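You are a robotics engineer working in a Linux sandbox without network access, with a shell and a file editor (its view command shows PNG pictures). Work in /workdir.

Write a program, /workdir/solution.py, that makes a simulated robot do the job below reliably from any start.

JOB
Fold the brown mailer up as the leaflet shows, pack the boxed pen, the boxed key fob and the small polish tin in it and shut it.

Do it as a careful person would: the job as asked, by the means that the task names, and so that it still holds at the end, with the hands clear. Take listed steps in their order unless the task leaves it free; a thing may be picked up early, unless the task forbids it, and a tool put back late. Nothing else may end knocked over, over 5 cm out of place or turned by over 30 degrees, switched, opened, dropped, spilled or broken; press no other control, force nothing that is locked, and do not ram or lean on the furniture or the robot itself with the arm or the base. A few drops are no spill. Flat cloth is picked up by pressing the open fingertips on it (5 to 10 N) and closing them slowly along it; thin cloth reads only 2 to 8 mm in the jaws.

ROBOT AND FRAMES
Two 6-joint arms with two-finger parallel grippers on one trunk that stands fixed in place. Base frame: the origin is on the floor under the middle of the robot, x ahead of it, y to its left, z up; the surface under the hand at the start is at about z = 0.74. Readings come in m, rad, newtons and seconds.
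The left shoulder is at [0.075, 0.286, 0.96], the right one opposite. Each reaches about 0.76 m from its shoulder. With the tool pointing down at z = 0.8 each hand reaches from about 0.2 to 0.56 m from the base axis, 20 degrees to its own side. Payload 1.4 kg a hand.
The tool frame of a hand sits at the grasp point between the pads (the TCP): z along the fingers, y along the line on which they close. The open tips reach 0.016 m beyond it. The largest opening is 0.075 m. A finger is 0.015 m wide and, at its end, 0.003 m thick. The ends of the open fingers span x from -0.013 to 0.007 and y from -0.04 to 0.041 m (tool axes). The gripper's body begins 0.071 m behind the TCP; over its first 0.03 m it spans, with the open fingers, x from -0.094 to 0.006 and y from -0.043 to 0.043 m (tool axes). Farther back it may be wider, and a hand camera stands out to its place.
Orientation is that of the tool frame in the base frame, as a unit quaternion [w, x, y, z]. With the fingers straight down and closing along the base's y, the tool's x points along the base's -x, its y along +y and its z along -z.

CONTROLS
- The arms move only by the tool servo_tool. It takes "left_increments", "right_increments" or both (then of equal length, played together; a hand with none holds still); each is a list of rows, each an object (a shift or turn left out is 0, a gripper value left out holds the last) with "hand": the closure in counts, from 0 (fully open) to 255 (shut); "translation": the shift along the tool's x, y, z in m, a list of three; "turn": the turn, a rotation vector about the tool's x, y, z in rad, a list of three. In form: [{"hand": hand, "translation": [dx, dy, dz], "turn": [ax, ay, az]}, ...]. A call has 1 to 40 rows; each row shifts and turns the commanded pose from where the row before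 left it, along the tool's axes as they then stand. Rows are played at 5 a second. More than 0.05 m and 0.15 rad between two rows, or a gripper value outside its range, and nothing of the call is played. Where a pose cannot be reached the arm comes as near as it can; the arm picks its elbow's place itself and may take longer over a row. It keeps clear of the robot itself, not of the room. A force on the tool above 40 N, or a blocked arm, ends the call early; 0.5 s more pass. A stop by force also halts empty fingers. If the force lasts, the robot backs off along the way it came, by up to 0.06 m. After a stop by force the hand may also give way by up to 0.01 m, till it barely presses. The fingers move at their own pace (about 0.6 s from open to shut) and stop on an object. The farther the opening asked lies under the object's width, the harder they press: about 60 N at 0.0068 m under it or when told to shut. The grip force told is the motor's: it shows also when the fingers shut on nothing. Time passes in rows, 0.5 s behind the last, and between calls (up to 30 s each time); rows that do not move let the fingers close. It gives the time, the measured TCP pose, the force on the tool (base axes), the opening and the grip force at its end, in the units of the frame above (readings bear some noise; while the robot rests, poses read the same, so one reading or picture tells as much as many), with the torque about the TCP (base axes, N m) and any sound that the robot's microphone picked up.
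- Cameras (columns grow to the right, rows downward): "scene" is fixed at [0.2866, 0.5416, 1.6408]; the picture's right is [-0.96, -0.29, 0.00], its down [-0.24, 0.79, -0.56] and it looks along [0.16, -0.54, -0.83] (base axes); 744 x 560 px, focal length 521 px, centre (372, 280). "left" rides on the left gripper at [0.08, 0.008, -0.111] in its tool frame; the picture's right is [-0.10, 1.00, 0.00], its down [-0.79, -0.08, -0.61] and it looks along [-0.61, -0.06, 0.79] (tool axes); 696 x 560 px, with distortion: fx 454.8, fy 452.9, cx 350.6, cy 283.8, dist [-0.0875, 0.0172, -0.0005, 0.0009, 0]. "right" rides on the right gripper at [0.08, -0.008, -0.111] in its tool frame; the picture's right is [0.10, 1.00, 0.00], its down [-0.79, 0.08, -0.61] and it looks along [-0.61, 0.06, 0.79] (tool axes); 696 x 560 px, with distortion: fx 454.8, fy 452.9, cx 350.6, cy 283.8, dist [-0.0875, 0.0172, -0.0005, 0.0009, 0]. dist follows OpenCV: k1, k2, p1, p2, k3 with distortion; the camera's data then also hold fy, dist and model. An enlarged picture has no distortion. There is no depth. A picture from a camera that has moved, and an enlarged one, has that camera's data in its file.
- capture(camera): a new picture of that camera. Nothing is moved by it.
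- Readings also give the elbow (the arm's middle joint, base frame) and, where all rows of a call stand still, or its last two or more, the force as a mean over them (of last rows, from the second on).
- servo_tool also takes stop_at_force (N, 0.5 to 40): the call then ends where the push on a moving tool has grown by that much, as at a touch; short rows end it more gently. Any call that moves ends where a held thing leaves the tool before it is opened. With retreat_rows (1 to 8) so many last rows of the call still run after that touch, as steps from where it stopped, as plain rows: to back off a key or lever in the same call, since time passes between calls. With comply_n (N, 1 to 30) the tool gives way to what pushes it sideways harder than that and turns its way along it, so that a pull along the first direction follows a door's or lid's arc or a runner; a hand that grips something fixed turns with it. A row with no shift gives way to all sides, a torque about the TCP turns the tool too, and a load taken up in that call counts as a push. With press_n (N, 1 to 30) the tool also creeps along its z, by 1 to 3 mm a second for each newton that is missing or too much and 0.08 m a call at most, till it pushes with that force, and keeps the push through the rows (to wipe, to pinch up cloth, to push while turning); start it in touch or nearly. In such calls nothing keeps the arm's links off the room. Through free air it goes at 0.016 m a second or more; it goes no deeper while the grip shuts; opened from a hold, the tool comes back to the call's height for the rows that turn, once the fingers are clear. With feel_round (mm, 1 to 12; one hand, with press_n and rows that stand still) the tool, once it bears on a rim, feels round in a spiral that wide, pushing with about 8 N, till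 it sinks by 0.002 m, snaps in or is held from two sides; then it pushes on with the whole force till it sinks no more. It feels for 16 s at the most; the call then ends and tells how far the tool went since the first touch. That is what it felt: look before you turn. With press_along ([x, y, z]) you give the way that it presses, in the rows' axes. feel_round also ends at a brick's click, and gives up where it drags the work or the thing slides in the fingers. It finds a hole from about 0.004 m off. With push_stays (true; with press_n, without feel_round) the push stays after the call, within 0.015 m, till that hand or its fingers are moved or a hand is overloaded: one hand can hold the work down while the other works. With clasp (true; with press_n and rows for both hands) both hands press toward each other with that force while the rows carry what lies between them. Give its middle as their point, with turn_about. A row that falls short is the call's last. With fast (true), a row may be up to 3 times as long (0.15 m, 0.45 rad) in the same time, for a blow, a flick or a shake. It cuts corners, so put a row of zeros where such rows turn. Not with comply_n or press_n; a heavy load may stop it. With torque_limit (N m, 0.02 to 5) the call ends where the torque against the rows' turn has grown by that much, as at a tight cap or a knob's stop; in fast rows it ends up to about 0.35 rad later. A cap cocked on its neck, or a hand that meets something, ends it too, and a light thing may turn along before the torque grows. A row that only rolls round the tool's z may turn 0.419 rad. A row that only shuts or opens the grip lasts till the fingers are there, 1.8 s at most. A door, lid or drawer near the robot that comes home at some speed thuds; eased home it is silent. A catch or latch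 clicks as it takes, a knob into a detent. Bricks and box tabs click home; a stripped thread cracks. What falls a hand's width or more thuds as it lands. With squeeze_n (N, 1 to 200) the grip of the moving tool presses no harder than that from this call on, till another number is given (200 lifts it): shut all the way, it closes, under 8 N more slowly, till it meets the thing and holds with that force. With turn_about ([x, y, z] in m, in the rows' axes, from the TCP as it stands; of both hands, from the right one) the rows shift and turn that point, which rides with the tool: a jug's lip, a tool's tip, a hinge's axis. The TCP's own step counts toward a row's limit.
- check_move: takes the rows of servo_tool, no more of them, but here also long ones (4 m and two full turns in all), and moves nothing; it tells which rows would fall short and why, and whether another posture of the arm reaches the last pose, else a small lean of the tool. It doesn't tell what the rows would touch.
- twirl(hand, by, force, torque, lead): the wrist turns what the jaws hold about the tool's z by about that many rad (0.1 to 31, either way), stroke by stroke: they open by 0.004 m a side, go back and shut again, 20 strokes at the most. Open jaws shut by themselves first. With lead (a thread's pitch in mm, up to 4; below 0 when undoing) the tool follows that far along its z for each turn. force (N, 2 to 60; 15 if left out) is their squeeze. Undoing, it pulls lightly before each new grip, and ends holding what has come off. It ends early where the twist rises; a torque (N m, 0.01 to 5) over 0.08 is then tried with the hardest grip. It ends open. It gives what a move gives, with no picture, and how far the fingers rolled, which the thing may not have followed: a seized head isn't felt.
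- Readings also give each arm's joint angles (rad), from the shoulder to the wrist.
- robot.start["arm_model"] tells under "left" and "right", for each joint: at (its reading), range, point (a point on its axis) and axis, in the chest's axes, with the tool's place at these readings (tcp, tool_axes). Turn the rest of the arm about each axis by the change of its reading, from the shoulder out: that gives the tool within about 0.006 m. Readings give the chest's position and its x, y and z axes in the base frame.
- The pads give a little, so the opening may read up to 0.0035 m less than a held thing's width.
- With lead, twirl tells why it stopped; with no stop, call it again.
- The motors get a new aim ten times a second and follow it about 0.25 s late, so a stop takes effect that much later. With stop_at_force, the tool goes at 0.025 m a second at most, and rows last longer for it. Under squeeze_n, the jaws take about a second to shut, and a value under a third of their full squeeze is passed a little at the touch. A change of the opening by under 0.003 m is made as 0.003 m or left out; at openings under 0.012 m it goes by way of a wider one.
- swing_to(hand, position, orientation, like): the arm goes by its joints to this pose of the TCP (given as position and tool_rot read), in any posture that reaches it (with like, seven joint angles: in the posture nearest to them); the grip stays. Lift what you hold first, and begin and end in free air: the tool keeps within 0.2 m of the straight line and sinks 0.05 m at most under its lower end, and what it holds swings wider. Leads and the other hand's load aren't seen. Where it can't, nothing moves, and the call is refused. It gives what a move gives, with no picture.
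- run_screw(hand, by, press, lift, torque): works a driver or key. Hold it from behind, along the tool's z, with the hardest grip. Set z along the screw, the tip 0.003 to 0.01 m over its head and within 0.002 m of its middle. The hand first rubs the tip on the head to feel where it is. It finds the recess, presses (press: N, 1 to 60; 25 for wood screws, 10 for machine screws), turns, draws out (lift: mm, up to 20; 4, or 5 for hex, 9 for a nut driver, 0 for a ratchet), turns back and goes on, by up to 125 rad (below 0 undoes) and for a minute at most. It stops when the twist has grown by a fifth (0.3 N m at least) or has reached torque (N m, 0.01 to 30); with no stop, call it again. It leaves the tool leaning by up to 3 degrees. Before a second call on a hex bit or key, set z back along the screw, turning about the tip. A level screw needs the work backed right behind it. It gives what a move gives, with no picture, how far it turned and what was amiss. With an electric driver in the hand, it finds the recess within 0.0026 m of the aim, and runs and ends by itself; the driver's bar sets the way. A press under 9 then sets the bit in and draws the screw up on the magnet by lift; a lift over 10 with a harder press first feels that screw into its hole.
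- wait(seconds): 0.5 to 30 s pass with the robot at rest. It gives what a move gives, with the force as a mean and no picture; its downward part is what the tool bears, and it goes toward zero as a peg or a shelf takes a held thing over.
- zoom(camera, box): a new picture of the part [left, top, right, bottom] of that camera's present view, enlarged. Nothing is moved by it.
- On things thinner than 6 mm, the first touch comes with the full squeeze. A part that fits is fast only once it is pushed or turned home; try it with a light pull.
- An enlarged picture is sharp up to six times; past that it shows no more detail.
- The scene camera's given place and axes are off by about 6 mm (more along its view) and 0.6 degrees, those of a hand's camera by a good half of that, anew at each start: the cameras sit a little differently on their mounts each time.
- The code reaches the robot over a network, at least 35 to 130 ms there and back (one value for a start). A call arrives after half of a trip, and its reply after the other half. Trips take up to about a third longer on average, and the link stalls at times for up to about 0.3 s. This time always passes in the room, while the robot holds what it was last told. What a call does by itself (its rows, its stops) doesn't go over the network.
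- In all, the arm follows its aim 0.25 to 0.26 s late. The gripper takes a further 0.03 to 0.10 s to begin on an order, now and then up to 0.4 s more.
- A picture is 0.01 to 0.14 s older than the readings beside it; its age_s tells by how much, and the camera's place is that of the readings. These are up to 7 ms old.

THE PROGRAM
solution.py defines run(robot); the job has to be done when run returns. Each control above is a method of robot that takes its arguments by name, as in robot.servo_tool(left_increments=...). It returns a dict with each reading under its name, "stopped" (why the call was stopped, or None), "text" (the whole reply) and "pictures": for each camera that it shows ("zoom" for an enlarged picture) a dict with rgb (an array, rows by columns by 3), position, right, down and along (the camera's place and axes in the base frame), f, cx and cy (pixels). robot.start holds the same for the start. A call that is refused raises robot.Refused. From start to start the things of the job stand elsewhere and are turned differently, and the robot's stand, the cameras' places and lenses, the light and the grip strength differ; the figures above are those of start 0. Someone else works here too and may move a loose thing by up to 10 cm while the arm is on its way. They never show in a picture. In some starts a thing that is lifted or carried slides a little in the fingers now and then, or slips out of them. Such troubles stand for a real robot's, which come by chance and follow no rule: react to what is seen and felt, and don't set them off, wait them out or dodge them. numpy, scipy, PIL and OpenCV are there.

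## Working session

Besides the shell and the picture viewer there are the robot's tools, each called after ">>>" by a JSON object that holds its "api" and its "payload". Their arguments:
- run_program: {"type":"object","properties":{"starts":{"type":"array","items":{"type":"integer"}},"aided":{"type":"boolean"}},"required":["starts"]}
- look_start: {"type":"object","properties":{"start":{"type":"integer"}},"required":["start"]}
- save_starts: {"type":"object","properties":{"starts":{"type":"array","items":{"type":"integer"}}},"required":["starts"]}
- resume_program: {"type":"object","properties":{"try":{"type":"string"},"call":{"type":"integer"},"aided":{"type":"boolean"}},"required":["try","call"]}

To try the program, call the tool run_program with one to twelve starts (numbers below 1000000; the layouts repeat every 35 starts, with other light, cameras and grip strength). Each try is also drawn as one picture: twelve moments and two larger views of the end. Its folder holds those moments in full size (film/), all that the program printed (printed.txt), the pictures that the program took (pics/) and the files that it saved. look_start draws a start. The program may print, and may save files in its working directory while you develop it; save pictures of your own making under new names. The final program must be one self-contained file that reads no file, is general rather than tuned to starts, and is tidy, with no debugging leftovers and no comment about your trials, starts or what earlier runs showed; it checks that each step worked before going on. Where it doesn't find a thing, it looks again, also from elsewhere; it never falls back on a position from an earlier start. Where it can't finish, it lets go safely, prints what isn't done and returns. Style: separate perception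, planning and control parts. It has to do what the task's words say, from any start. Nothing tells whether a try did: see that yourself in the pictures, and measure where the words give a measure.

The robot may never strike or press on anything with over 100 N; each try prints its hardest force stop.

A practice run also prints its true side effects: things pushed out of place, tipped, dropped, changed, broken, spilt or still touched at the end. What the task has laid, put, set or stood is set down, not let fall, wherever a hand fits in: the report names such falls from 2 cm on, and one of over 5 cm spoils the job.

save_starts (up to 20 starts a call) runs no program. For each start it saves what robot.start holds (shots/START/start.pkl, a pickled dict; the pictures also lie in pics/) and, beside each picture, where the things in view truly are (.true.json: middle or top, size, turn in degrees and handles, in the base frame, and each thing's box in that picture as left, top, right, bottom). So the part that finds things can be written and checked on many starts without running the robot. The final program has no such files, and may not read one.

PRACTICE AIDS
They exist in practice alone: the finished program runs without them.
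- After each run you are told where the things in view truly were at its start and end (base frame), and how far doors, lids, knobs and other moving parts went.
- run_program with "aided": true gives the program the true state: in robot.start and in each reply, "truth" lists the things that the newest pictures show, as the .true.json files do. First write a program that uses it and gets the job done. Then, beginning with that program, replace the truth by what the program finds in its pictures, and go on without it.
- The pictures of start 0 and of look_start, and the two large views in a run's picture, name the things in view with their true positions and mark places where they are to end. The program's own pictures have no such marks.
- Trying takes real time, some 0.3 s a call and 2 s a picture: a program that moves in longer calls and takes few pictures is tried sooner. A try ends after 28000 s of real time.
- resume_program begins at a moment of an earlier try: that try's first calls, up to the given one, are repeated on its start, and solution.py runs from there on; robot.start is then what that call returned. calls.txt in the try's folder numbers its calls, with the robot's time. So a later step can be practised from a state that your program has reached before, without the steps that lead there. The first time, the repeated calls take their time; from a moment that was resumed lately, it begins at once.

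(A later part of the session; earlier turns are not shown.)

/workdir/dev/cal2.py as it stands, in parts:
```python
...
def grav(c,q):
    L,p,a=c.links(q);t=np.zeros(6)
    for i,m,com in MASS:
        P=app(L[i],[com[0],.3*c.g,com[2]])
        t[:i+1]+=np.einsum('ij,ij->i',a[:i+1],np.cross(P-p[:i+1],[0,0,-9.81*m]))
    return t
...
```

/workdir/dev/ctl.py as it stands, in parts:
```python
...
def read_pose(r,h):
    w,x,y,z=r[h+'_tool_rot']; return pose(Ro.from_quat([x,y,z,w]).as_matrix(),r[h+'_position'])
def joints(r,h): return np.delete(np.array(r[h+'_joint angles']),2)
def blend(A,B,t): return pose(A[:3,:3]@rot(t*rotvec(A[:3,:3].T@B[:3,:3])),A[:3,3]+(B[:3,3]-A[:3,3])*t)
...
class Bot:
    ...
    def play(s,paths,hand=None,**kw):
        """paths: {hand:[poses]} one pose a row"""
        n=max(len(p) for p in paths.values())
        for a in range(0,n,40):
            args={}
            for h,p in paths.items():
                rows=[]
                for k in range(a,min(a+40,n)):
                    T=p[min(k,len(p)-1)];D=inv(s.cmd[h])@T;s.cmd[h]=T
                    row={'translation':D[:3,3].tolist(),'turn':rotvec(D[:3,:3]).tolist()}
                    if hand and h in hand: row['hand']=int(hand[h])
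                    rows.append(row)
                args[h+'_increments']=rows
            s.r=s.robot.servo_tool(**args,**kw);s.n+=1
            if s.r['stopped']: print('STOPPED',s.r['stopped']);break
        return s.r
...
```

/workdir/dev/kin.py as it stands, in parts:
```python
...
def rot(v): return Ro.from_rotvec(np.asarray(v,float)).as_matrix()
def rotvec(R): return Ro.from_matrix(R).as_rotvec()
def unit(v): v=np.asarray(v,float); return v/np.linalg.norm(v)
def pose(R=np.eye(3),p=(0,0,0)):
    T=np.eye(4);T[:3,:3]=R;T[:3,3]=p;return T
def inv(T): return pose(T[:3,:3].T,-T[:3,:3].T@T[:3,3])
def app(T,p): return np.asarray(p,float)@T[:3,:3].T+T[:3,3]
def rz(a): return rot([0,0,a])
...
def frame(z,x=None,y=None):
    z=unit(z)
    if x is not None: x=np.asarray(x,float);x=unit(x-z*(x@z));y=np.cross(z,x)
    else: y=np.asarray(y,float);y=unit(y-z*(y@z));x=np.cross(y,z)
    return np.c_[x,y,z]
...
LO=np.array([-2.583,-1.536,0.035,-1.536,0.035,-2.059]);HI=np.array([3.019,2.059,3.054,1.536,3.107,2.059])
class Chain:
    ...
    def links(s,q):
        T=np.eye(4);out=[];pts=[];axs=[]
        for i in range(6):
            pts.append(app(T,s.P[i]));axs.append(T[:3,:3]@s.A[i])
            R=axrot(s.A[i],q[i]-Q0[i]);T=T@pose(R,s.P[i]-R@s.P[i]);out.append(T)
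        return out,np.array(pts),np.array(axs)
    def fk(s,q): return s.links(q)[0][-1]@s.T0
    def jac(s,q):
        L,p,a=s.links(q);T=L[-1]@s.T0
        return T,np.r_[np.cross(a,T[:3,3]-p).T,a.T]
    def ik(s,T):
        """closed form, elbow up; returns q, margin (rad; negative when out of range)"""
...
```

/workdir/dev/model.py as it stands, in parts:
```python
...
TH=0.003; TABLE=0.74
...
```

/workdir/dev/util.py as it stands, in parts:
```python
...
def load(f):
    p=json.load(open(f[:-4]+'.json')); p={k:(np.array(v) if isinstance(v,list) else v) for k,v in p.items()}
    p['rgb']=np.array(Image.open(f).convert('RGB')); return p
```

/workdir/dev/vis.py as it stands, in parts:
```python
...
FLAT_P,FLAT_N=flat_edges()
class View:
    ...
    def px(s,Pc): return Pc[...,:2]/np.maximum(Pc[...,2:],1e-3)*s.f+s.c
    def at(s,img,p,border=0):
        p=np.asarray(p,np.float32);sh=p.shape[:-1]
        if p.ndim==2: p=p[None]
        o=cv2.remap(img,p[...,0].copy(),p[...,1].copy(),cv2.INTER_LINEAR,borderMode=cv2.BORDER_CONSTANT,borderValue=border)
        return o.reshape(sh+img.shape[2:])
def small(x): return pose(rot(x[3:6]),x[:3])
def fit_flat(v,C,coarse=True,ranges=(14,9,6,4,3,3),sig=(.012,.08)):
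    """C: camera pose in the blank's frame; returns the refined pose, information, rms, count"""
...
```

```bash
cd /workdir/dev; cat > sid.py <<'EOF'
import pickle,glob
from ctl import *
np.set_printoptions(precision=1,suppress=True,linewidth=220)
log=pickle.load(open(sorted(glob.glob('../runs/*/log.pkl'))[-1],'rb'))
for h in ('left',):
    c=Chain(h);pq=None
    for i,(q,r,r2) in enumerate(log):
        qm=joints(r,h);qp=c.ik(read_pose(r,h))[0]
        T,J=c.jac(qm);tau=J.T@np.r_[r[h+'_force'],r[h+'_ft_torque']]
        if pq is not None and (i<16 or i>=50): print(i,'dcmd',(q[h]-pq[0])*1e3,'dq',(qm-pq[1])*1e3,'e',(q[h]-qm)*1e3,'tau',tau*10, '' if r2 is None else (joints(r2,h)-qm)*1e3)
        pq=(q[h],qm)
for h in H:
    c=Chain(h);E=np.array([q[h]-joints(r,h) for q,r,_ in log]);Tq=np.array([c.jac(joints(r,h))[1].T@np.r_[r[h+'_force'],r[h+'_ft_torque']] for q,r,_ in log])
    print(h,np.percentile(E,5,axis=0)*1e3,np.percentile(E,95,axis=0)*1e3,np.array([np.polyfit(E[:,j],Tq[:,j],1)[0] for j in range(6)]))
    print(np.std([joints(r,h)-c.ik(read_pose(r,h))[0] for q,r,_ in log],0)*1e3)
EOF
python3 sid.py
```

```text
1 dcmd [ 6.9 -4.7 -1.1 -8.8 -2.3 -7.1] dq [ 3. -2.  1. -7.  0.  0.] e [ 10.2 -33.2  15.2 -10.1 -11.9 -13.7] tau [ -0.3  -3.3 -13.   -9.2   0.2   0.2] 
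2 dcmd [  2.9 -15.6 -23.8  32.9   1.1 -26.9] dq [  0. -16.  -1.  12.   0. -24.] e [ 13.1 -32.8  -7.5  10.8 -10.8 -16.6] tau [-2.4  4.3  2.5 -0.6  1.2  0.1] 
3 dcmd [-0.3 -3.5  1.1  2.8  0.7 -1.9] dq [  4. -12.   0.   5.   0.  -4.] e [  8.7 -24.3  -6.4   8.6 -10.  -14.5] tau [-3.6  1.3 -7.5 -7.4  1.9  0.1] 
4 dcmd [  6.9  -7.4   7.3  -7.4 -10.    8.5] dq [ 7. -2.  0.  0. -6.  2.] e [  8.6 -29.7   0.9   1.2 -14.1  -8. ] tau [-2.9  6.  -0.3 -3.9  1.7  0.1] 
5 dcmd [ 15.4  23.5 -15.3 -19.9   9.8  21.4] dq [12. -1.  0. -1.  0.  2.] e [ 12.   -5.2 -14.4 -17.7  -4.3  11.4] tau [-1.9  5.5 12.   7.2  1.1 -0.9] [0. 0. 0. 0. 0. 0.]
6 dcmd [ 1.4  3.4  2.6  3.1  1.3 -2. ] dq [ 4. -2. -2. -6.  0.  2.] e [ 9.4  0.1 -9.8 -8.7 -3.1  7.3] tau [-3.   2.6  4.4  2.8  1.9 -1.2] 
7 dcmd [ -3.   -4.4   4.6  -7.7  -2.5 -11.9] dq [ 0.  0.  0. -3.  0. -2.] e [  6.4  -4.3  -5.2 -13.4  -5.5  -2.5] tau [ 0.1  2.   2.2  1.1  0.5 -0.1] 
8 dcmd [ -4.8  25.7   9.2  21.7 -11.1   3.1] dq [ 0.  2.  2.  0. -3.  0.] e [  1.6  19.4   2.    8.3 -13.6   0.5] tau [-1.4 -0.5  2.7  2.4  1.3 -0.5] 
9 dcmd [ 2.1  1.6 -3.  -1.  -0.6  1.3] dq [0. 3. 0. 0. 0. 0.] e [  3.7  18.   -0.9   7.3 -14.2   1.8] tau [-0.1  1.2  7.   5.4  0.5 -0.5] 
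10 dcmd [-9.4 -7.1 -5.2 -4.5 -4.5  1.8] dq [-4.  2.  0.  0. -7.  0.] e [ -1.7   8.9  -6.1   2.9 -11.7   3.7] tau [ 2.7  6.1 12.3  6.8 -0.7  0.5] [-2.  0.  0.  0.  0.  0.]
11 dcmd [ 13.3   0.  -29.6  -0.8 -20.1 -25.7] dq [  4.   0.  -4.   0. -18.  -4.] e [  7.6   8.9 -31.7   2.1 -13.8 -18. ] tau [-0.5  5.6 12.2  7.3  0.5  0.3] 
12 dcmd [-0.8 -1.6  2.8 -3.   1.9 -2.5] dq [  0.   0. -10.   0.  -3.  -5.] e [  6.8   7.3 -18.9  -0.9  -9.  -15.5] tau [-0.3  7.  14.3  7.9  0.7  0.8] 
13 dcmd [ 4.6  0.5 -4.6 -2.5 10.6 -7.2] dq [ 1.  0. -2.  0.  2. -5.] e [ 10.5   7.8 -21.5  -3.4  -0.4 -17.7] tau [-6.3  3.7 12.1  8.4  2.9  0.1] 
14 dcmd [-33.8  -0.4  33.  -15.   17.4  -4. ] dq [-19.   0.   2.  -2.   3.  -9.] e [ -4.3   7.4   9.5 -16.4  14.  -12.7] tau [ 3.5 -3.8 -5.1 -2.  -2.3  1.2] 
15 dcmd [ 2.8  0.8  2.4  1.  -1.1  2.1] dq [ 0.  0.  2. -9.  0. -1.] e [-1.6  8.2  9.9 -6.4 12.9 -9.6] tau [ 1.8 -4.  -5.4 -2.  -1.5  1.1] [0. 0. 0. 0. 0. 1.]
50 dcmd [ 6. -6.  6.  6.  6.  6.] dq [ 5. -1.  7. -2.  0.  0.] e [  9.7 -15.1   8.5   0.6   2.9  -8.2] tau [ -5.3  -3.1 -14.4 -10.1   2.2  -0.7] [0. 0. 0. 0. 0. 0.]
51 dcmd [ 6. -6.  6.  6.  6.  6.] dq [ 5. -4.  6.  2.  2.  0.] e [ 10.7 -17.1   8.5   4.6   6.9  -2.2] tau [ -2.9  -6.8 -19.6 -12.6   1.3  -0.9] 
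52 dcmd [ 6. -6.  6.  6.  6.  6.] dq [ 9. -2.  7.  0.  0.  1.] e [  7.7 -21.1   7.5  10.6  12.9   2.8] tau [ -4.2  -4.6 -14.8  -9.9   1.6  -0.7] 
53 dcmd [ 6. -6.  6.  6.  6.  6.] dq [ 5. -5.  5.  0.  3.  0.] e [  8.7 -22.1   8.5  16.6  15.9   8.8] tau [  1.7  -3.2 -15.3 -11.4  -1.4  -0.3] 
54 dcmd [ 6. -6.  6.  6.  6.  6.] dq [ 7. -5.  3.  5. 11.  2.] e [  7.7 -23.1  11.5  17.6  10.9  12.8] tau [ -0.8  -1.  -12.7 -10.5   0.4  -0.9] 
55 dcmd [ 6. -6.  6.  6.  6.  6.] dq [ 2. -7.  7.  9.  0.  2.] e [ 11.7 -22.1  10.5  14.6  16.9  16.8] tau [ -1.6  -4.6 -14.8 -10.2   1.   -1.1] [0. 0. 0. 2. 0. 0.]
56 dcmd [ 6. -6.  6.  6.  6.  6.] dq [11. -4.  0.  9. 14. 12.] e [  6.7 -24.1  16.5  11.6   8.9  10.8] tau [ -0.6  -1.8 -12.4  -9.7   0.2  -1.1] 
57 dcmd [ 6. -6.  6.  6.  6.  6.] dq [ 1. -7.  7.  7.  0.  0.] e [ 11.7 -23.1  15.5  10.6  14.9  16.8] tau [ -3.   -0.9 -11.3  -9.4   1.5  -1.4] 
58 dcmd [ 6. -6.  6.  6.  6.  6.] dq [  6. -12.  13.   1.   5.   3.] e [ 11.7 -17.1   8.5  15.6  15.9  19.8] tau [ -1.6  -7.5 -18.9 -11.6   0.8  -1. ] 
59 dcmd [ 6. -6.  6.  6.  6.  6.] dq [10.  0.  3.  4. 11. 13.] e [  7.7 -23.1  11.5  17.6  10.9  12.8] tau [ -2.7  -5.2 -17.5 -12.1   1.1  -1.3] 
60 dcmd [-6.  6. -6. -6. -6. -6.] dq [-2.  0.  2.  0.  0.  0.] e [  3.7 -17.1   3.5  11.6   4.9   6.8] tau [ 1.7  0.4 -7.4 -6.6 -1.  -0. ] [0. 0. 0. 0. 0. 0.]
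61 dcmd [-6.  6. -6. -6. -6. -6.] dq [-1.  0.  0.  0.  0.  0.] e [ -1.3 -11.1  -2.5   5.6  -1.1   0.8] tau [-0.5  2.2 -3.3 -4.   0.3 -0.7] 
62 dcmd [-6.  6. -6. -6. -6. -6.] dq [-4.  0.  0. -2. -2. -2.] e [-3.3 -5.1 -8.5  1.6 -5.1 -3.2] tau [-0.9  0.9 -2.8 -2.5  0.7  0.2] 
63 dcmd [-6.  6. -6. -6. -6. -6.] dq [-2.  0.  0.  0.  0.  0.] e [ -7.3   0.9 -14.5  -4.4 -11.1  -9.2] tau [ 2.4  3.3  7.4  4.4 -1.3  0.9] 
64 dcmd [-6.  6. -6. -6. -6. -6.] dq [-10.   0.   0.  -2.  -5.  -2.] e [ -3.3   6.9 -20.5  -8.4 -12.1 -13.2] tau [ 1.   7.3 15.2  8.8 -0.4  0.9] 
65 dcmd [-6.  6. -6. -6. -6. -6.] dq [ 0.  2. -5. -5.  0.  0.] e [ -9.3  10.9 -21.5  -9.4 -18.1 -19.2] tau [ 3.1  6.6 14.9  8.9 -1.4  1. ] [ 0.  0.  0. -2. -2.  0.]
66 dcmd [-6.  6. -6. -6. -6. -6.] dq [ -9.   0.   0. -10. -13. -14.] e [ -6.3  16.9 -27.5  -5.4 -11.1 -11.2] tau [ 1.1  1.7 14.2 11.4 -0.3  1.2] 
67 dcmd [-6.  6. -6. -6. -6. -6.] dq [-7.  3. -4. -9. -5. -3.] e [ -5.3  19.9 -29.5  -2.4 -12.1 -14.2] tau [ 0.1  3.4 13.1  9.5  0.1  0.8] 
68 dcmd [-6.  6. -6. -6. -6. -6.] dq [-3.  2. -5. -2. -3. -4.] e [ -8.3  23.9 -30.5  -6.4 -15.1 -16.2] tau [ 2.8  5.6 15.9 10.3 -1.   0.9] 
69 dcmd [-6.  6. -6. -6. -6. -6.] dq [-13.   7.  -7.  -5.  -9.  -5.] e [ -1.3  22.9 -29.5  -7.4 -12.1 -17.2] tau [ 3.7  5.2 14.5  9.6 -1.8  1.4] 
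left [ -6.9 -28.2 -28.6 -12.9 -14.5 -17.5] [11.7 18.8 15.4 17.1 15.5 16.1] [-27.    4.8 -69.9 -22.9  -1.4  -4.8]
[0.7 0.9 1.2 1.3 1.  0.9]
right [-10.7 -35.5 -19.5 -19.5 -18.8 -15.8] [ 9.4 24.5 15.4 19.5 16.3 12.7] [-41.5   0.8 -85.4 -11.   -1.1  -6.9]
[0.6 0.6 1.3 1.6 1.2 1. ]
```

```bash
cd /workdir/dev; cat > sid2.py <<'EOF'
import pickle,glob
from ctl import *
np.set_printoptions(precision=1,suppress=True,linewidth=220)
log=pickle.load(open('../runs/008_start17/log.pkl','rb'))
for h in H:
    c=Chain(h);E=np.array([q[h]-joints(r,h) for q,r,_ in log]);W=np.array([np.r_[r[h+'_force'],r[h+'_ft_torque']] for q,r,_ in log])
    J=np.mean([c.jac(joints(r,h))[1] for q,r,_ in log],0)
    A=np.linalg.lstsq(np.c_[E,np.ones(len(E))],W,rcond=None)[0].T
    print(h,'W=A e');print(A);print('resid',np.std(W-np.c_[E,np.ones(len(E))]@A.T,0));print(J.T@A)
    print(np.linalg.pinv(J[:3].T)*np.array([80,80,80,10,10,10]))
EOF
python3 sid2.py
```

```text
left W=A e
[[ 21.4 -74.6 109.3  -2.   43.6  -3.7   0.6]
 [ 74.   19.4 -28.2   1.6 -13.2   2.5  -0.3]
 [ 28.6  60.   57.   -9.3  12.4 -10.9   0.1]
 [  0.4   0.2  -0.2  -1.   -3.2   1.2   0. ]
 [  0.1   0.1  -0.2  -3.1   1.1  -0.1   0. ]
 [ -0.6   0.   -0.1  -0.6  -0.6  -3.    0. ]]
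resid [1.  0.5 0.6 0.  0.  0. ]
[[-26.8   0.5  -0.9   0.2   0.9   2.5   0. ]
 [ -9.5 -12.9 -29.8   0.1  -8.1   4.3  -0.1]
 [ -7.7  10.8 -54.7   0.  -18.9   4.7  -0.3]
 [ -1.1  16.4 -29.7  -2.4 -11.2   1.7  -0.2]
 [ 12.9  -0.2   0.3  -0.1  -3.6   0.3  -0. ]
 [ -4.    0.4  -0.7  -0.6   0.4  -3.3   0. ]]
[[ -48.6  124.3 -130.5  -22.4    2.9   -1.2]
 [-175.6  -35.6   37.1    6.4   10.2   -2.6]
 [  -0.6 -236.9  -18.    14.6   -0.1    0.3]]
right W=A e
[[ 39.8 -80.9 137.7   2.7   9.   19.    0. ]
 [-38.3 -48.2  43.5 -11.8   7.1  12.3  -0.2]
 [-15.8  49.4  52.8   0.2   4.1  10.7  -0.1]
 [ -0.2   0.   -0.    1.8   2.5  -2.7  -0. ]
 [ -0.9  -0.4  -0.7  -3.5   1.6  -0.    0. ]
 [ -0.1  -0.2   0.3   0.2   2.1   2.1  -0. ]]
resid [0.9 0.6 0.6 0.  0.  0. ]
[[-26.1  -1.7 -13.7  -5.5   3.1   2.9  -0.1]
 [  5.1 -14.7 -39.4  -3.7  -2.9  -6.    0. ]
 [ -0.8  13.3 -65.1  -2.9  -4.9  -9.8   0.1]
 [ -2.4  13.8 -37.1  -3.2  -2.7  -4.8   0. ]
 [  9.4   0.4   4.8   1.8  -4.    0.2   0. ]
 [ -2.7   0.2  -2.1  -0.9   0.3  -3.1  -0. ]]
[[ -66.8  153.4 -156.6  -19.8    3.3   -1.1]
 [ 128.2   85.5  -86.7  -11.    -5.1    1.2]
 [  -1.1 -196.3   14.9    8.3   -0.4    0.2]]
```

```bash
cd /workdir/dev; cat > tips.py <<'EOF'
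import pickle
from vis import *; from ctl import *
from PIL import Image
rows=[]
for h in H:
    ims=[]
    for s in (17,5,9):
        M,extra,log=pickle.load(open(f'../runs/007_start{s}/log.pkl','rb'))
        L=[l for l in log if l['h']==h][:6]
        vs=[View(l['pic']) for l in L];X=inv(read_pose(L[0]['r'],h))@vs[0].T
        m=np.mean([v.rgb for v in vs],0).astype(np.uint8)
        im=cv2.resize(m[170:330,180:540],None,fx=2,fy=2,interpolation=cv2.INTER_CUBIC)
        for y in(-.0375,.0375):
            for x,z in((-.013,.016),(.007,.016),(0,0),(-.003,.016)):
                p=(vs[0].px(app(inv(X),[x,y,z]))-[180,170]+.5)*2-.5;cv2.circle(im,tuple(int(a) for a in p),2,(255,0,0),-1)
        ims.append(im)
        print(h,np.round(np.mean([inv(read_pose(l['r'],h))@View(l['pic']).T for l in log if l['h']==h],0)[:3],4).tolist())
    rows.append(np.vstack(ims))
Image.fromarray(np.hstack(rows)).save('../pics/m.png')
EOF
python3 tips.py
```

```text
left [[-0.0975, -0.7867, -0.6096, 0.0811], [0.9952, -0.0771, -0.0596, 0.0073], [-0.0001, -0.6126, 0.7904, -0.1109]]
left [[-0.0975, -0.7871, -0.6091, 0.0801], [0.9952, -0.0771, -0.0597, 0.0074], [0.0001, -0.612, 0.7909, -0.1107]]
left [[-0.0964, -0.7872, -0.6091, 0.081], [0.9953, -0.0759, -0.0595, 0.0081], [0.0006, -0.612, 0.7909, -0.1112]]
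right [[0.0981, -0.7868, -0.6094, 0.0802], [0.9952, 0.0781, 0.0595, -0.0078], [0.0008, -0.6123, 0.7906, -0.1107]]
right [[0.0972, -0.7872, -0.6089, 0.0802], [0.9953, 0.077, 0.0594, -0.0079], [0.0002, -0.6118, 0.791, -0.111]]
right [[0.0987, -0.7874, -0.6085, 0.0805], [0.9951, 0.0784, 0.06, -0.0083], [0.0005, -0.6115, 0.7913, -0.1109]]
```

View /workdir/pics/m.png

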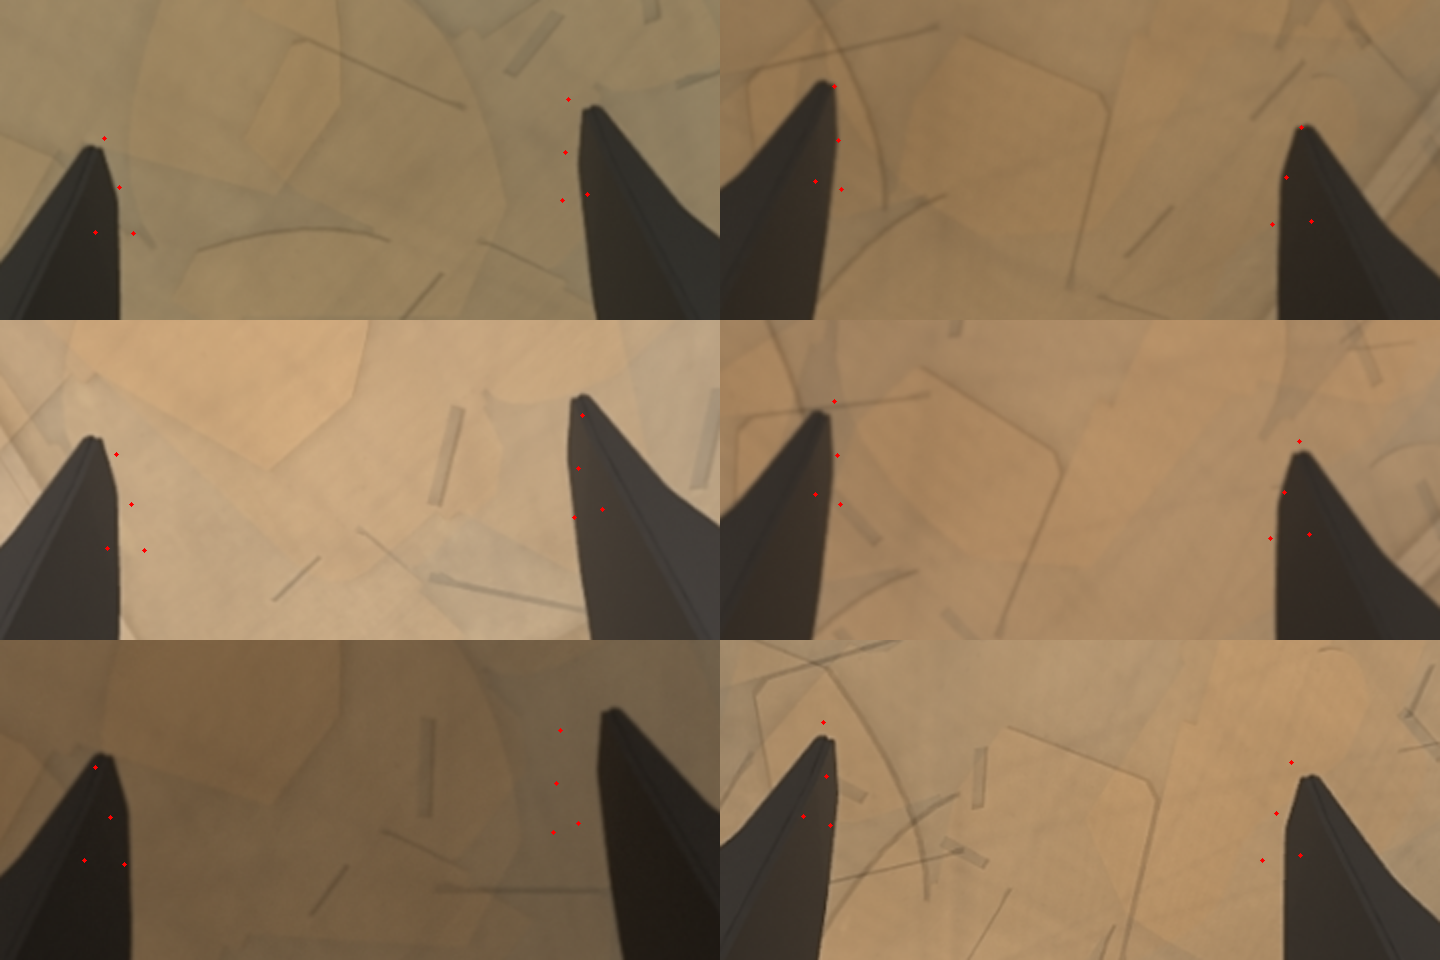

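```bash
cd /workdir/dev; cat >> vis.py <<'EOF'
def mount(h):
    g=1 if h=='left' else -1
    z=unit([-.6092,-.0595*g,.7908]);x=unit([-.0975*g,.9952,0])
    return pose(frame(z,x=x),[.0805,.0078*g,-.111])
APEX=np.array([.0065,.0388,.015])
def find_tips(views,h):
    """pixel places of the two open fingertips"""
    v=views[0];g=np.mean([w.x.max(2) for w in views],0);out=[]
    for s in(-1,1):
        p=v.px(app(inv(mount(h)),APEX*[1,s,1])).round().astype(int)
        roi=g[p[1]-40:p[1]+110,p[0]-70:p[0]+70]
        body=np.median(roi[120:145,70+s*30-5:70+s*30+5]);bg=np.median(roi[:12])
        if bg<body*1.4: return None
        m=(roi<(body+bg)/2).astype(np.uint8);m=cv2.morphologyEx(m,cv2.MORPH_OPEN,np.ones((3,3),np.uint8))
        n,lab=cv2.connectedComponents(m);k=lab[135,70+s*30]
        if k==0: return None
        m=lab==k;top=np.nonzero(m.any(1))[0][0]
        if top<3: return None
        x0=int(np.nonzero(m[top:top+3])[1].mean())
        if not 12<x0<128: return None
        sub=roi[top-3:top+6,x0-11:x0+12];bg=np.median(roi[max(top-7,0):top-2,x0-11:x0+12]);body=roi[top+5:top+9,x0-3:x0+4].min()
        a=np.clip((bg-sub)/(bg-body)*1.3-.15,0,1);wd=a.sum(1)
        cum=np.r_[0,np.cumsum(wd)];y=np.interp(12,cum,np.arange(len(cum)))-.5-2.3
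        if not 25<cum[-1]<90: return None
        r=int(round(y+2));x=(a[max(r-1,0):r+2].sum(0)*np.arange(23)).sum()/a[max(r-1,0):r+2].sum()
        out.append([p[0]-70+x0-11+x,p[1]-40+top-3+y])
    return np.array(out)
def fit_mount(v,tips,h):
    X=mount(h);P=APEX*[[1,-1,1],[1,1,1]];sg=np.r_[[.003]*3,[.005]*3];x=np.zeros(6)
    f=lambda x:(v.px(app(inv(X@small(x*sg)),P))-tips).ravel()/.5
    for _ in range(3):
        e=f(x);J=np.array([(f(x+1e-3*d)-e)/1e-3 for d in np.eye(6)]).T
        x=x-np.linalg.solve(J.T@J+np.eye(6),J.T@e+x)
    return X@small(x*sg)
EOF
cat > tips2.py <<'EOF'
import pickle,glob
from vis import *; from ctl import *
np.set_printoptions(precision=1,suppress=True,linewidth=220)
for h in H:
    A=[]
    for f in glob.glob('../shots/*/start.pkl'):
        v=View(pickle.load(open(f,'rb'))['pictures'][h]);t=find_tips([v],h)
        if t is None: continue
        X=fit_mount(v,t,h);E=mount(h)@inv(X);A.append(app(E,APEX*[1,0,1])*1e3)
    A=np.array(A);print(h,len(A),A.mean(0),np.median(A,0),A.std(0))
    for s in (17,5,9):
        M,extra,log=pickle.load(open(f'../runs/007_start{s}/log.pkl','rb'))
        L=[View(l['pic']) for l in log if l['h']==h]
        for k in (0,5):
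            t=find_tips(L[k:k+5],h);D=inv(mount(h))@fit_mount(L[0],t,h);print(s,t.ravel(),D[:3,3]*1e3,np.degrees(rotvec(D[:3,:3])))
EOF
python3 tips2.py
```

```text
left 22 [ 7.7  0.3 13. ] [ 7.3 -0.3 12.9] [2.7 2.2 3.1]
17 [225.4 241.6 476.9 221.7] [-0.3 -2.3  5.4] [ 0.   0.  -0.2]
17 [225.5 241.7 476.7 221.8] [-0.3 -2.3  5.2] [ 0.   0.  -0.2]
5 [225.4 227.  470.9 206.3] [0.6 2.5 2.1] [-0.1  0.  -0.1]
5 [225.5 227.1 471.  206.4] [0.6 2.5 2.1] [-0.1  0.  -0.1]
9 [230.4 225.5 486.5 203. ] [-2.3  2.4  7.7] [-0.1 -0.1  0.1]
9 [230.7 225.7 486.6 202.9] [-2.4  2.4  7.7] [-0.1 -0.1  0.1]
right 15 [ 7.8 -0.1 13.5] [ 6.8 -0.4 14.2] [2.5 1.6 3.1]
17 [231.1 209.4 472.5 231.7] [-0.6  1.7 -0.2] [-0.   0.  -0.3]
17 [231.1 209.5 472.4 231.6] [-0.5  1.8 -0.3] [-0.   0.  -0.3]
5 [227.8 213.6 470.8 234.6] [0.2 0.5 0.6] [-0.   0.  -0.1]
5 [228.8 214.6 470.7 234.6] [ 0.1  0.5 -0.1] [-0.  -0.   0.1]
9 [231.  217.1 475.  236.5] [-0.9 -0.4  1.2] [-0.  -0.1  0.2]
9 [231.  217.1 474.9 236.5] [-0.9 -0.4  1.1] [-0.  -0.   0.2]
```

```bash
cd /workdir/dev; sed -i 's/APEX=np.array(\[.0065,.0388,.015\])/APEX=np.array([.0068,.0388,.0145])/' vis.py; cat >> vis.py <<'EOF'
def plane_pose(x,y,yaw): return pose(rz(yaw),[x,y,TABLE])
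def find_blank(v,C=None):
    """search the table top for the flat blank; returns its pose"""
    C=v.T if C is None else C
    s=.005;X,Y=np.meshgrid(np.arange(-.15,1.05,s),np.arange(-.55,.95,s),indexing='ij')
    p=v.px(app(inv(C),np.stack([X,Y,0*X+TABLE+TH],-1)))
    x=v.at(cv2.GaussianBlur(v.x,(0,0),1.),p);c=(x[...,0]-x[...,2])/(x.sum(2)+30)
    ok=(x.sum(2)>120)
    n=150;best=(-1e9,)
    gx=np.clip(cv2.Sobel(c,cv2.CV_32F,0,1),-.2,.2);gy=np.clip(cv2.Sobel(c,cv2.CV_32F,1,0),-.2,.2)
    ok=cv2.erode(ok.astype(np.uint8),np.ones((3,3)));gx=cv2.GaussianBlur(gx*ok,(0,0),1);gy=cv2.GaussianBlur(gy*ok,(0,0),1)
    for a in np.radians(np.arange(-90,91,2.)):
        R=rz(a);P=np.round(FLAT_P@R.T/s).astype(int)+n//2;N=FLAT_N@R.T
        tx=np.zeros((n,n),np.float32);ty=tx.copy();np.add.at(tx,(P[:,0],P[:,1]),-N[:,0]);np.add.at(ty,(P[:,0],P[:,1]),-N[:,1])
        sc=cv2.matchTemplate(gx,tx,cv2.TM_CCORR)+cv2.matchTemplate(gy,ty,cv2.TM_CCORR);i,j=np.unravel_index(sc.argmax(),sc.shape)
        if sc[i,j]>best[0]: best=(sc[i,j],plane_pose(X[i+n//2,0],Y[0,j+n//2],a))
    return best[1],best[0]
EOF
cat > fb.py <<'EOF'
import pickle,glob,json,time
from vis import *; from ctl import *
for s in range(23):
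    v=View(pickle.load(open(f'../shots/{s}/start.pkl','rb'))['pictures']['scene']);t=time.time();M,sc=find_blank(v)
    m=json.load(open(f'../shots/{s}/pics/000_scene.true.json'))['things'];m=[a for a in m if a['name']=='brown mailer']
    C,Hh,rms,n,fr=fit_flat(v,inv(M)@v.T,False,(6,4,3,3),(.012,.02))
    print(s,round(sc),(M[:2,3]-m[0]['centre'][:2]).round(3) if m else None,round(np.degrees(rotvec(M[:3,:3])[2])-90-m[0]['yaw']) if m else None,n,round(fr,2),round(time.time()-t,2),end=' | ')
EOF
python3 fb.py
```

```text
0 53 [-0.001 -0.003] 1 383 0.9 0.32 | 1 45 [-0.006  0.001] 1 342 0.77 0.33 | 2 52 [-0.009  0.008] -1 443 1.0 0.32 | 3 47 [-0.007 -0.018] -1 415 0.93 0.31 | 4 48 [-0.002  0.001] 2 480 1.0 0.31 | 5 54 [ 0.003 -0.003] 0 475 1.0 0.32 | 6 40 [-0.012  0.015] -1 279 0.82 0.32 | 7 51 [-0.002  0.009] 0 441 0.94 0.33 | 8 53 [ 0.011 -0.006] 0 427 0.9 0.33 | 9 48 [0.001 0.   ] 1 441 0.96 0.33 | 10 54 [ 0.006 -0.006] 0 465 0.97 0.33 | 11 52 [0.015 0.   ] 0 379 0.87 0.33 | 12 41 [0.008 0.   ] -1 287 0.84 0.32 | 13 49 [-0.013  0.008] 0 419 0.91 0.33 | 14 42 [-0.004 -0.004] 0 288 0.86 0.33 | 15 52 [-0.012 -0.016] 0 402 0.84 0.33 | 16 56 [-0.002  0.009] 1 473 0.98 0.33 | 17 53 [-0.011  0.01 ] -1 472 1.0 0.33 | 18 51 [0.003 0.008] 1 433 0.91 0.33 | 19 48 [ 0.001 -0.002] 1 366 0.86 0.33 | 20 38 [0.009 0.022] 1 280 0.7 0.33 | 21 51 [-0.006  0.006] -2 436 0.91 0.33 | 22 42 [0.003 0.013] 1 200 0.74 0.32 | 
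```

```bash
cd /workdir/dev; cat > fr.py <<'EOF'
import pickle
from cal2 import grav
from ctl import *
np.set_printoptions(precision=1,suppress=True,linewidth=220)
for s in (17,5,9):
    M,extra,log=pickle.load(open(f'../runs/007_start{s}/log.pkl','rb'))
    for h in H:
        c=Chain(h);L=[l for l in log if l['h']==h]
        Q=np.array([c.ik(l['cmd'])[0] for l in L]);E=Q-np.array([joints(l['r'],h) for l in L]);G=np.array([grav(c,q) for q in Q])
        dq=Q-np.r_[Q[:1],Q[:-1]];out=[]
        for j in range(6):
            k=np.abs(dq[:,j])>.06;S=np.sign(dq[k,j])
            A=np.c_[S,S*np.abs(G[k,j]),np.ones(k.sum())] if j in(1,2) else np.c_[S,np.ones(k.sum())]
            x=np.linalg.lstsq(A,E[k,j],rcond=None)[0];out.append(f'{x*1e3} r{np.std(E[k,j]-A@x)*1e3:.1f}')
        print(s,h,*out)
print(G.min(0),G.max(0))
EOF
python3 fr.py
```

```text
17 left [4.7 2.2] r4.1 [-0.5  3.2 -1.4] r4.3 [-21.2   8.9  -6.1] r8.5 [13.6 -0.2] r7.5 [17.4 -0.3] r4.0 [19.   1.5] r4.1
17 right [ 6.6 -0.2] r3.7 [ 9.7  1.9 -2.8] r5.5 [32.9 -2.8 -6. ] r7.8 [18.2 -0.6] r5.7 [20.6 -2.3] r4.1 [18.8 -1.7] r4.4
5 left [3.4 2.3] r3.4 [ 0.2  2.6 -1.3] r2.0 [14.9  0.2 -1.7] r3.6 [15.7 -4.5] r5.7 [20.7  0.2] r4.6 [16.5 -0. ] r3.5
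5 right [ 7.8 -1.2] r1.7 [23.8  0.2 -5.6] r4.3 [23.2 -2.   7.4] r9.1 [17.  -7.8] r6.5 [16.2 -0.3] r3.5 [18.4  0.2] r3.1
9 left [4.6 2. ] r4.0 [ 8.4  1.6 -2.3] r4.6 [23.9 -1.8 -2.1] r6.7 [14.8 -1.7] r4.3 [19.7  0.9] r3.7 [15.3  2.7] r4.5
9 right [ 5.3 -1.1] r2.4 [ 6.2  2.3 -6.4] r4.8 [40.3 -4.6 -0.4] r8.2 [19.9 -2.6] r6.5 [16.3 -0.7] r3.5 [18.4 -0. ] r2.8
[ 0.   7.4  4.5  0.1 -0.3 -0. ] [ 0.  12.8  6.1  1.4  0.4  0. ]
```

```bash
cd /workdir/dev; cat > arm.py <<'EOF'
import numpy as np
from scipy.optimize import least_squares
from kin import *
from vis import *
H=('left','right')
DOWN=np.array([[-1,0,0],[0,1,0],[0,0,-1.]])
def read_pose(r,h):
    w,x,y,z=r[h+'_tool_rot']; return pose(Ro.from_quat([x,y,z,w]).as_matrix(),r[h+'_position'])
def blend(A,B,t): return pose(A[:3,:3]@rot(t*rotvec(A[:3,:3].T@B[:3,:3])),A[:3,3]+(B[:3,3]-A[:3,3])*t)
def gap(A,B): return np.linalg.norm(B[:3,3]-A[:3,3]),np.linalg.norm(rotvec(A[:3,:3].T@B[:3,:3]))
def line(A,Bs,step=.02,turn=.1):
    out=[]
    for B in Bs:
        d,a=gap(A,B);n=max(1,int(np.ceil(max(d/step,a/turn))))
        out+=[blend(A,B,(k+1)/n) for k in range(n)];A=B
    return out
MASS=[(1,.9,(.08,1.09)),(2,.8,(.2,1.27)),(3,.47,(.38,1.3)),(4,.4,(.42,1.284)),(5,.7,(.48,1.28))]
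FLEX=np.radians([0,.06,.06,.55,.55,0]);PLAY=np.radians([.15,.11,.05,.04,.13,.14])
KP=np.array([80,80,80,10,10,10.])
class Arm:
    def __init__(s,h,r):
        s.h=h;s.c=Chain(h);s.off=np.zeros(6);s.B=np.eye(4);s.X=mount(h);s.obs=[]
        s.cmd=read_pose(r,h);s.qc=s.c.ik(s.cmd)[0];s.side=np.zeros(6);s.way=np.zeros(6);s.q=s.qc.copy();s.fscale=np.ones(6)
        s.update(r);s.goal=s.T.copy();s.trim=np.zeros(6);s.grip=0
    def gravity(s,q):
        L,p,a=s.c.links(q);t=np.zeros(6)
        for i,m,(x,z) in MASS:
            d=app(L[i],[x,.3*s.c.g,z])-p[:i+1];t[:i+1]+=9.81*m*(a[:i+1,1]*d[:,0]-a[:i+1,0]*d[:,1])
        return t
    def friction(s,g): return s.fscale*np.array([7,2.3*abs(g[1]),19,14,15,15])*1e-3
    def update(s,r):
        q=np.delete(np.array(r[s.h+'_joint angles']),2);T=read_pose(r,s.h)
        F,J=s.c.jac(q);W=np.array([1/.0002]*3+[1/.001]*3);e=np.r_[T[:3,3]-F[:3,3],rotvec(T[:3,:3]@F[:3,:3].T)]
        A=J*W[:,None];q=q+np.linalg.solve(A.T@A+np.eye(6)/.0008**2,A.T@(e*W))
        s.way=np.clip(s.way+np.where(np.abs(q-s.q)>.0015,(q-s.q)/PLAY,0),-1,1);s.q=q
        s.width=r[s.h+'_width'];s.force=np.array(r[s.h+'_force'])
    def bent(s): return s.q+FLEX*s.gravity(s.q)-PLAY*s.way
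    @property
    def T(s): return s.B@s.c.fk(s.bent()+s.off)
    def margin(s,T): return s.c.ik(inv(s.B)@T)[1]
    def motor(s,T):
        q=s.c.ik(inv(s.B)@T)[0]-s.off;g=s.gravity(q);return q-FLEX*g,g
    def rows(s,path,force=None,lead=1.):
        """path: true poses; returns servo rows that lead each joint by its friction"""
        out=[];prev=s.motor(s.goal)[0]
        for k,T in enumerate(path):
            q,g=s.motor(T);s.side=np.clip(s.side+(q-prev)/.002,-1,1);prev=q
            side=s.side;push=0
            f=None if force is None else np.asarray(force[k] if np.ndim(force)==2 else force,float)
            if f is not None and f.any():
                tau=s.c.jac(q)[1][:3].T@f;push=tau/KP
            qc=np.clip(q+side*lead*(s.friction(g)+PLAY)+s.trim+push+[0,-.003,-.003,0,0,0],LO+.005,HI-.005)
            out.append(qc)
        s.goal=path[-1];return out
    def fit(s,M):
        sg=np.r_[[.015]*3,[.05]*3,[.012]*3,[.008]*3]
        def make(y): x=y*sg;return x[:6],pose(p=s.c.P[0])@small(x[6:])@pose(p=-s.c.P[0])
        def res(y):
            off,B=make(y);out=[y]
            for q,C,S in s.obs:
                E=inv(C)@B@s.c.fk(q+off)@s.X;out.append(S@np.r_[E[:3,3],rotvec(E[:3,:3])])
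            return np.concatenate(out)
        o=least_squares(res,np.zeros(12),loss='soft_l1',f_scale=2,max_nfev=30);s.off,s.B=make(o.x)
        return np.linalg.norm(res(o.x)[12:].reshape(-1,6),axis=1)
class Bot:
    def __init__(s,robot):
        s.robot=robot;s.r=robot.start;s.arm={h:Arm(h,s.r) for h in H};s.n=0;s.truth={};s.note(s.r)
    def call(s,name,**kw):
        s.n+=1;r=getattr(s.robot,name)(**kw);s.note(r);return r
    def note(s,r):
        for t in r.get('truth',[]) or []: s.truth[t['name'].replace('brown mailer ','')]=t
    def send(s,Q,grip={},**kw):
        """Q: {hand: list of commanded joint vectors}"""
        n=max(len(q) for q in Q.values());seq={h:[] for h in Q};cur={h:s.arm[h].qc for h in Q}
        for k in range(n):
            nx={h:Q[h][min(k,len(Q[h])-1)] for h in Q};m=1
            while True:
                P={h:[s.arm[h].c.fk(cur[h]+(nx[h]-cur[h])*i/m) for i in range(m+1)] for h in Q}
                if all(d<.048 and a<.145 for h in Q for d,a in map(gap,P[h],P[h][1:])): break
                m+=1
            for h in Q:
                gk=grip.get(h);gk=gk[min(k,len(gk)-1)] if isinstance(gk,list) else gk
                seq[h]+=[(T,gk) for T in P[h][1:]]
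            cur=nx
        n=len(next(iter(seq.values())))
        for a0 in range(0,n,40):
            args={}
            for h in Q:
                a=s.arm[h];rows=[]
                for T,gk in seq[h][a0:a0+40]:
                    D=inv(a.cmd)@T;a.cmd=T;row={'translation':D[:3,3].tolist(),'turn':rotvec(D[:3,:3]).tolist()}
                    if gk is not None: row['hand']=a.grip=int(gk)
                    rows.append(row)
                args[h+'_increments']=rows;a.qc=a.c.ik(a.cmd)[0]
            s.r=s.call('servo_tool',**args,**kw)
            for a in s.arm.values(): a.update(s.r)
            if s.r['stopped']: print('STOPPED',s.n,s.r['stopped']);break
        return s.r
    def follow(s,paths,grip={},force={},**kw):
        for h,p in paths.items():
            m=min(s.arm[h].margin(T) for T in p)
            if m<-.01: print('UNREACH',h,round(m,3),s.n)
        return s.send({h:s.arm[h].rows(p,force.get(h)) for h,p in paths.items()},grip,**kw)
    def go(s,step=.02,turn=.1,grip={},force={},kw={},**t):
        return s.follow({h:line(s.arm[h].goal,v if isinstance(v,list) else [v],step,turn) for h,v in t.items()},grip,force,**kw)
    def swing_path(s,h,B,dq=.11):
        a=s.arm[h];A=a.goal;qa=a.c.ik(inv(a.B)@A)[0];qb=a.c.ik(inv(a.B)@B)[0]
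        n=int(max(np.abs(qb-qa).max()/dq,gap(A,B)[0]/.035))+1;out=[]
        for t in (np.arange(n)+1)/n:
            T=a.B@a.c.fk(qa+(qb-qa)*t);low=A[2,3]+(B[2,3]-A[2,3])*t
            U=T.copy();U[2,3]=max(T[2,3],low);out.append(U if a.margin(U)>=min(0,a.margin(T)) else T)
        return line(A,out[:-1]+[blend(out[-2] if n>1 else A,B,.75),B],.04,.13)
    def swing(s,grip={},**t): return s.follow({h:s.swing_path(h,B) for h,B in t.items()},grip)
    def error(s,h): a=s.arm[h];return a.T[:3,3]-a.goal[:3,3]
    def settle(s,*hands,tol=.0015,tries=4):
        for i in range(tries):
            Q={}
            for h in hands:
                a=s.arm[h]
                if np.linalg.norm(s.error(h))<tol: continue
                q,g=a.motor(a.goal);e=q-(a.q-PLAY*a.way);fr=a.friction(g);lead=a.qc-a.q;qc=a.qc.copy()
                for j in range(6):
                    if abs(e[j])<(.0015 if j<3 else .004): continue
                    sg=np.sign(e[j]);qc[j]=a.q[j]+sg*max(lead[j]*sg,.85*fr[j])+e[j]*.8;a.side[j]=sg
                Q[h]=[qc]
            if not Q: break
            s.send(Q)
        return i
    def look(s,c): return View(s.call('capture',camera=c)['pictures'][c])
    def zoom(s,P,half):
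        v=s.scene;Pc=app(inv(v.T),P);c=v.px(Pc);r=v.f[0]*half/Pc[2]
        b=np.clip([c[0]-r*1.33,c[1]-r,c[0]+r*1.33,c[1]+r],0,[v.w,v.h,v.w,v.h])
        return View(s.call('zoom',camera='scene',box=[int(x) for x in b])['pictures']['zoom'])
def view_pose(a,M,aim,roll,side,dist,tilt0):
    P=app(M,[aim[0],aim[1],0]);az=np.arctan2(*(P-a.c.P[0])[1::-1])
    for tilt in tilt0+np.arange(0,1.4,.1):
        Rc=rz(az)@rot([side,-tilt,0])@DOWN@rz(roll);C=pose(Rc,P-dist*Rc[:,2]);T=C@inv(a.X)
        T=T@pose(p=[-.03,0,0])
        pts=app(T,[[0,0,.016],[.1,0,-.13],[-.09,0,-.08],[-.044,0,-.17]])
        if a.margin(T)>.12 and pts[:,2].min()>TABLE+.07 and pts[:,0].min()>.19: return T
def calibrate(b):
    b.scene=View(b.r['pictures']['scene']);M,_=find_blank(b.scene)
    park={'left':pose(rz(.9)@rot([0,-.3,0])@DOWN,[.29,.60,.97]),'right':pose(rz(-.2)@rot([0,-.3,0])@DOWN,[.36,-.40,.97])}
    b.park=park
    b.swing(**park)
    v=b.zoom(app(M,[.09,0,0]),.28);C,_,rms,n,fr=fit_flat(v,inv(M)@v.T,True,sig=(.012,.02));b.scene_fix=M@C@inv(v.T);b.M=M
    print('scene',n,fr)
    for h in H:
        a=b.arm[h];g=a.c.g;views=[];raw=[]
        for aim,roll,side,tilt in [((0,.08*g),0,0,.3),((.0,.10*g),1.2*g,.3*g,.1),((.12,.05*g),1.9*g,-.2*g,.2),((.14,0),.5*g,.45*g,.6),((.05,-.08*g),-.5*g,-.4*g,.3),((-.03,-.02*g),-1.3*g,0,0),((.1,.1*g),-.8*g,.3*g,.7)]:
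            T=view_pose(a,M,aim,roll,side,.27,tilt)
            if T is None: print('no view');continue
            b.swing(grip={h:0},**{h:T});v=b.look(h);views.append(v);raw.append(a.bent())
        tips=find_tips(views,h);a.X=fit_mount(views[0],tips,h)
        for rnd in range(2):
            a.obs=[];info=[]
            for v,q in zip(views,raw):
                C,Hh,rms,n,fr=fit_flat(v,inv(M)@a.B@a.c.fk(q+a.off)@a.X,rnd==0,(14,9,6,4,3,3) if rnd==0 else (8,5,3,3));info.append((n,round(float(fr),2)))
                if n>50 and fr>.6:
                    cov=np.linalg.inv(Hh+np.eye(6))+np.diag([.0007**2]*3+[.002**2]*3);a.obs.append((q,M@C,np.linalg.cholesky(np.linalg.inv(cov)).T))
            e=a.fit(M)
        a.goal=a.T;print(h,info,e.round(1),np.degrees(a.off).round(1))
        b.swing(**{h:park[h]})
EOF
cat > harness.py <<'EOF'
import pickle,json,os,numpy as np
np.set_printoptions(precision=1,suppress=True,linewidth=220)
def checkpoint(b,name):
    r=b.robot;b.robot=None;pickle.dump(b,open(f'ck_{name}.pkl','wb'));b.robot=r;print('CK',name,b.n)
def restore(robot,path):
    b=pickle.load(open('/workdir/runs/'+path,'rb'));b.robot=robot;b.r=robot.start;return b
EOF
cd ..; cat > solution.py <<'EOF'
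import sys; sys.path.insert(0,'/workdir/dev')
from arm import *; from harness import *
def run(robot):
    b=Bot(robot);calibrate(b);checkpoint(b,'cal');M=b.M
    rng=np.random.default_rng(0)
    for h in H:
        a=b.arm[h];g=a.c.g
        for k in range(5):
            while True:
                p=app(M,[rng.uniform(-.08,.1),rng.uniform(-.15,.15),.06]);az=np.arctan2(*(p-a.c.P[0])[1::-1])
                T=pose(rz(az)@rot([rng.uniform(-.3,.3),rng.uniform(-.8,0),0])@DOWN@rz(rng.uniform(-1.5,1.5)),p)
                if a.margin(T)>.15: break
            b.swing(**{h:pose(p=[0,0,.04])@T});e0=b.error(h)
            b.go(step=.01,**{h:T});e1=b.error(h);i=b.settle(h);e2=b.error(h)
            v=b.look(h);C,Hh,rms,n,fr=fit_flat(v,inv(M)@a.T@a.X,False,(8,5,3,3),(.004,.01));e3=(M@C@inv(a.X))[:3,3]-a.T[:3,3]
            b.go(step=.005,**{h:pose(p=[.02,.02,0])@T});e4=b.error(h)
            print(h,e0*1e3,e1*1e3,i,e2*1e3,'vis',e3*1e3,n,'next',e4*1e3)
            b.go(**{h:pose(p=[0,0,.05])@T})
        b.swing(**{h:b.park[h]})
EOF
```

```text
(no output)
```

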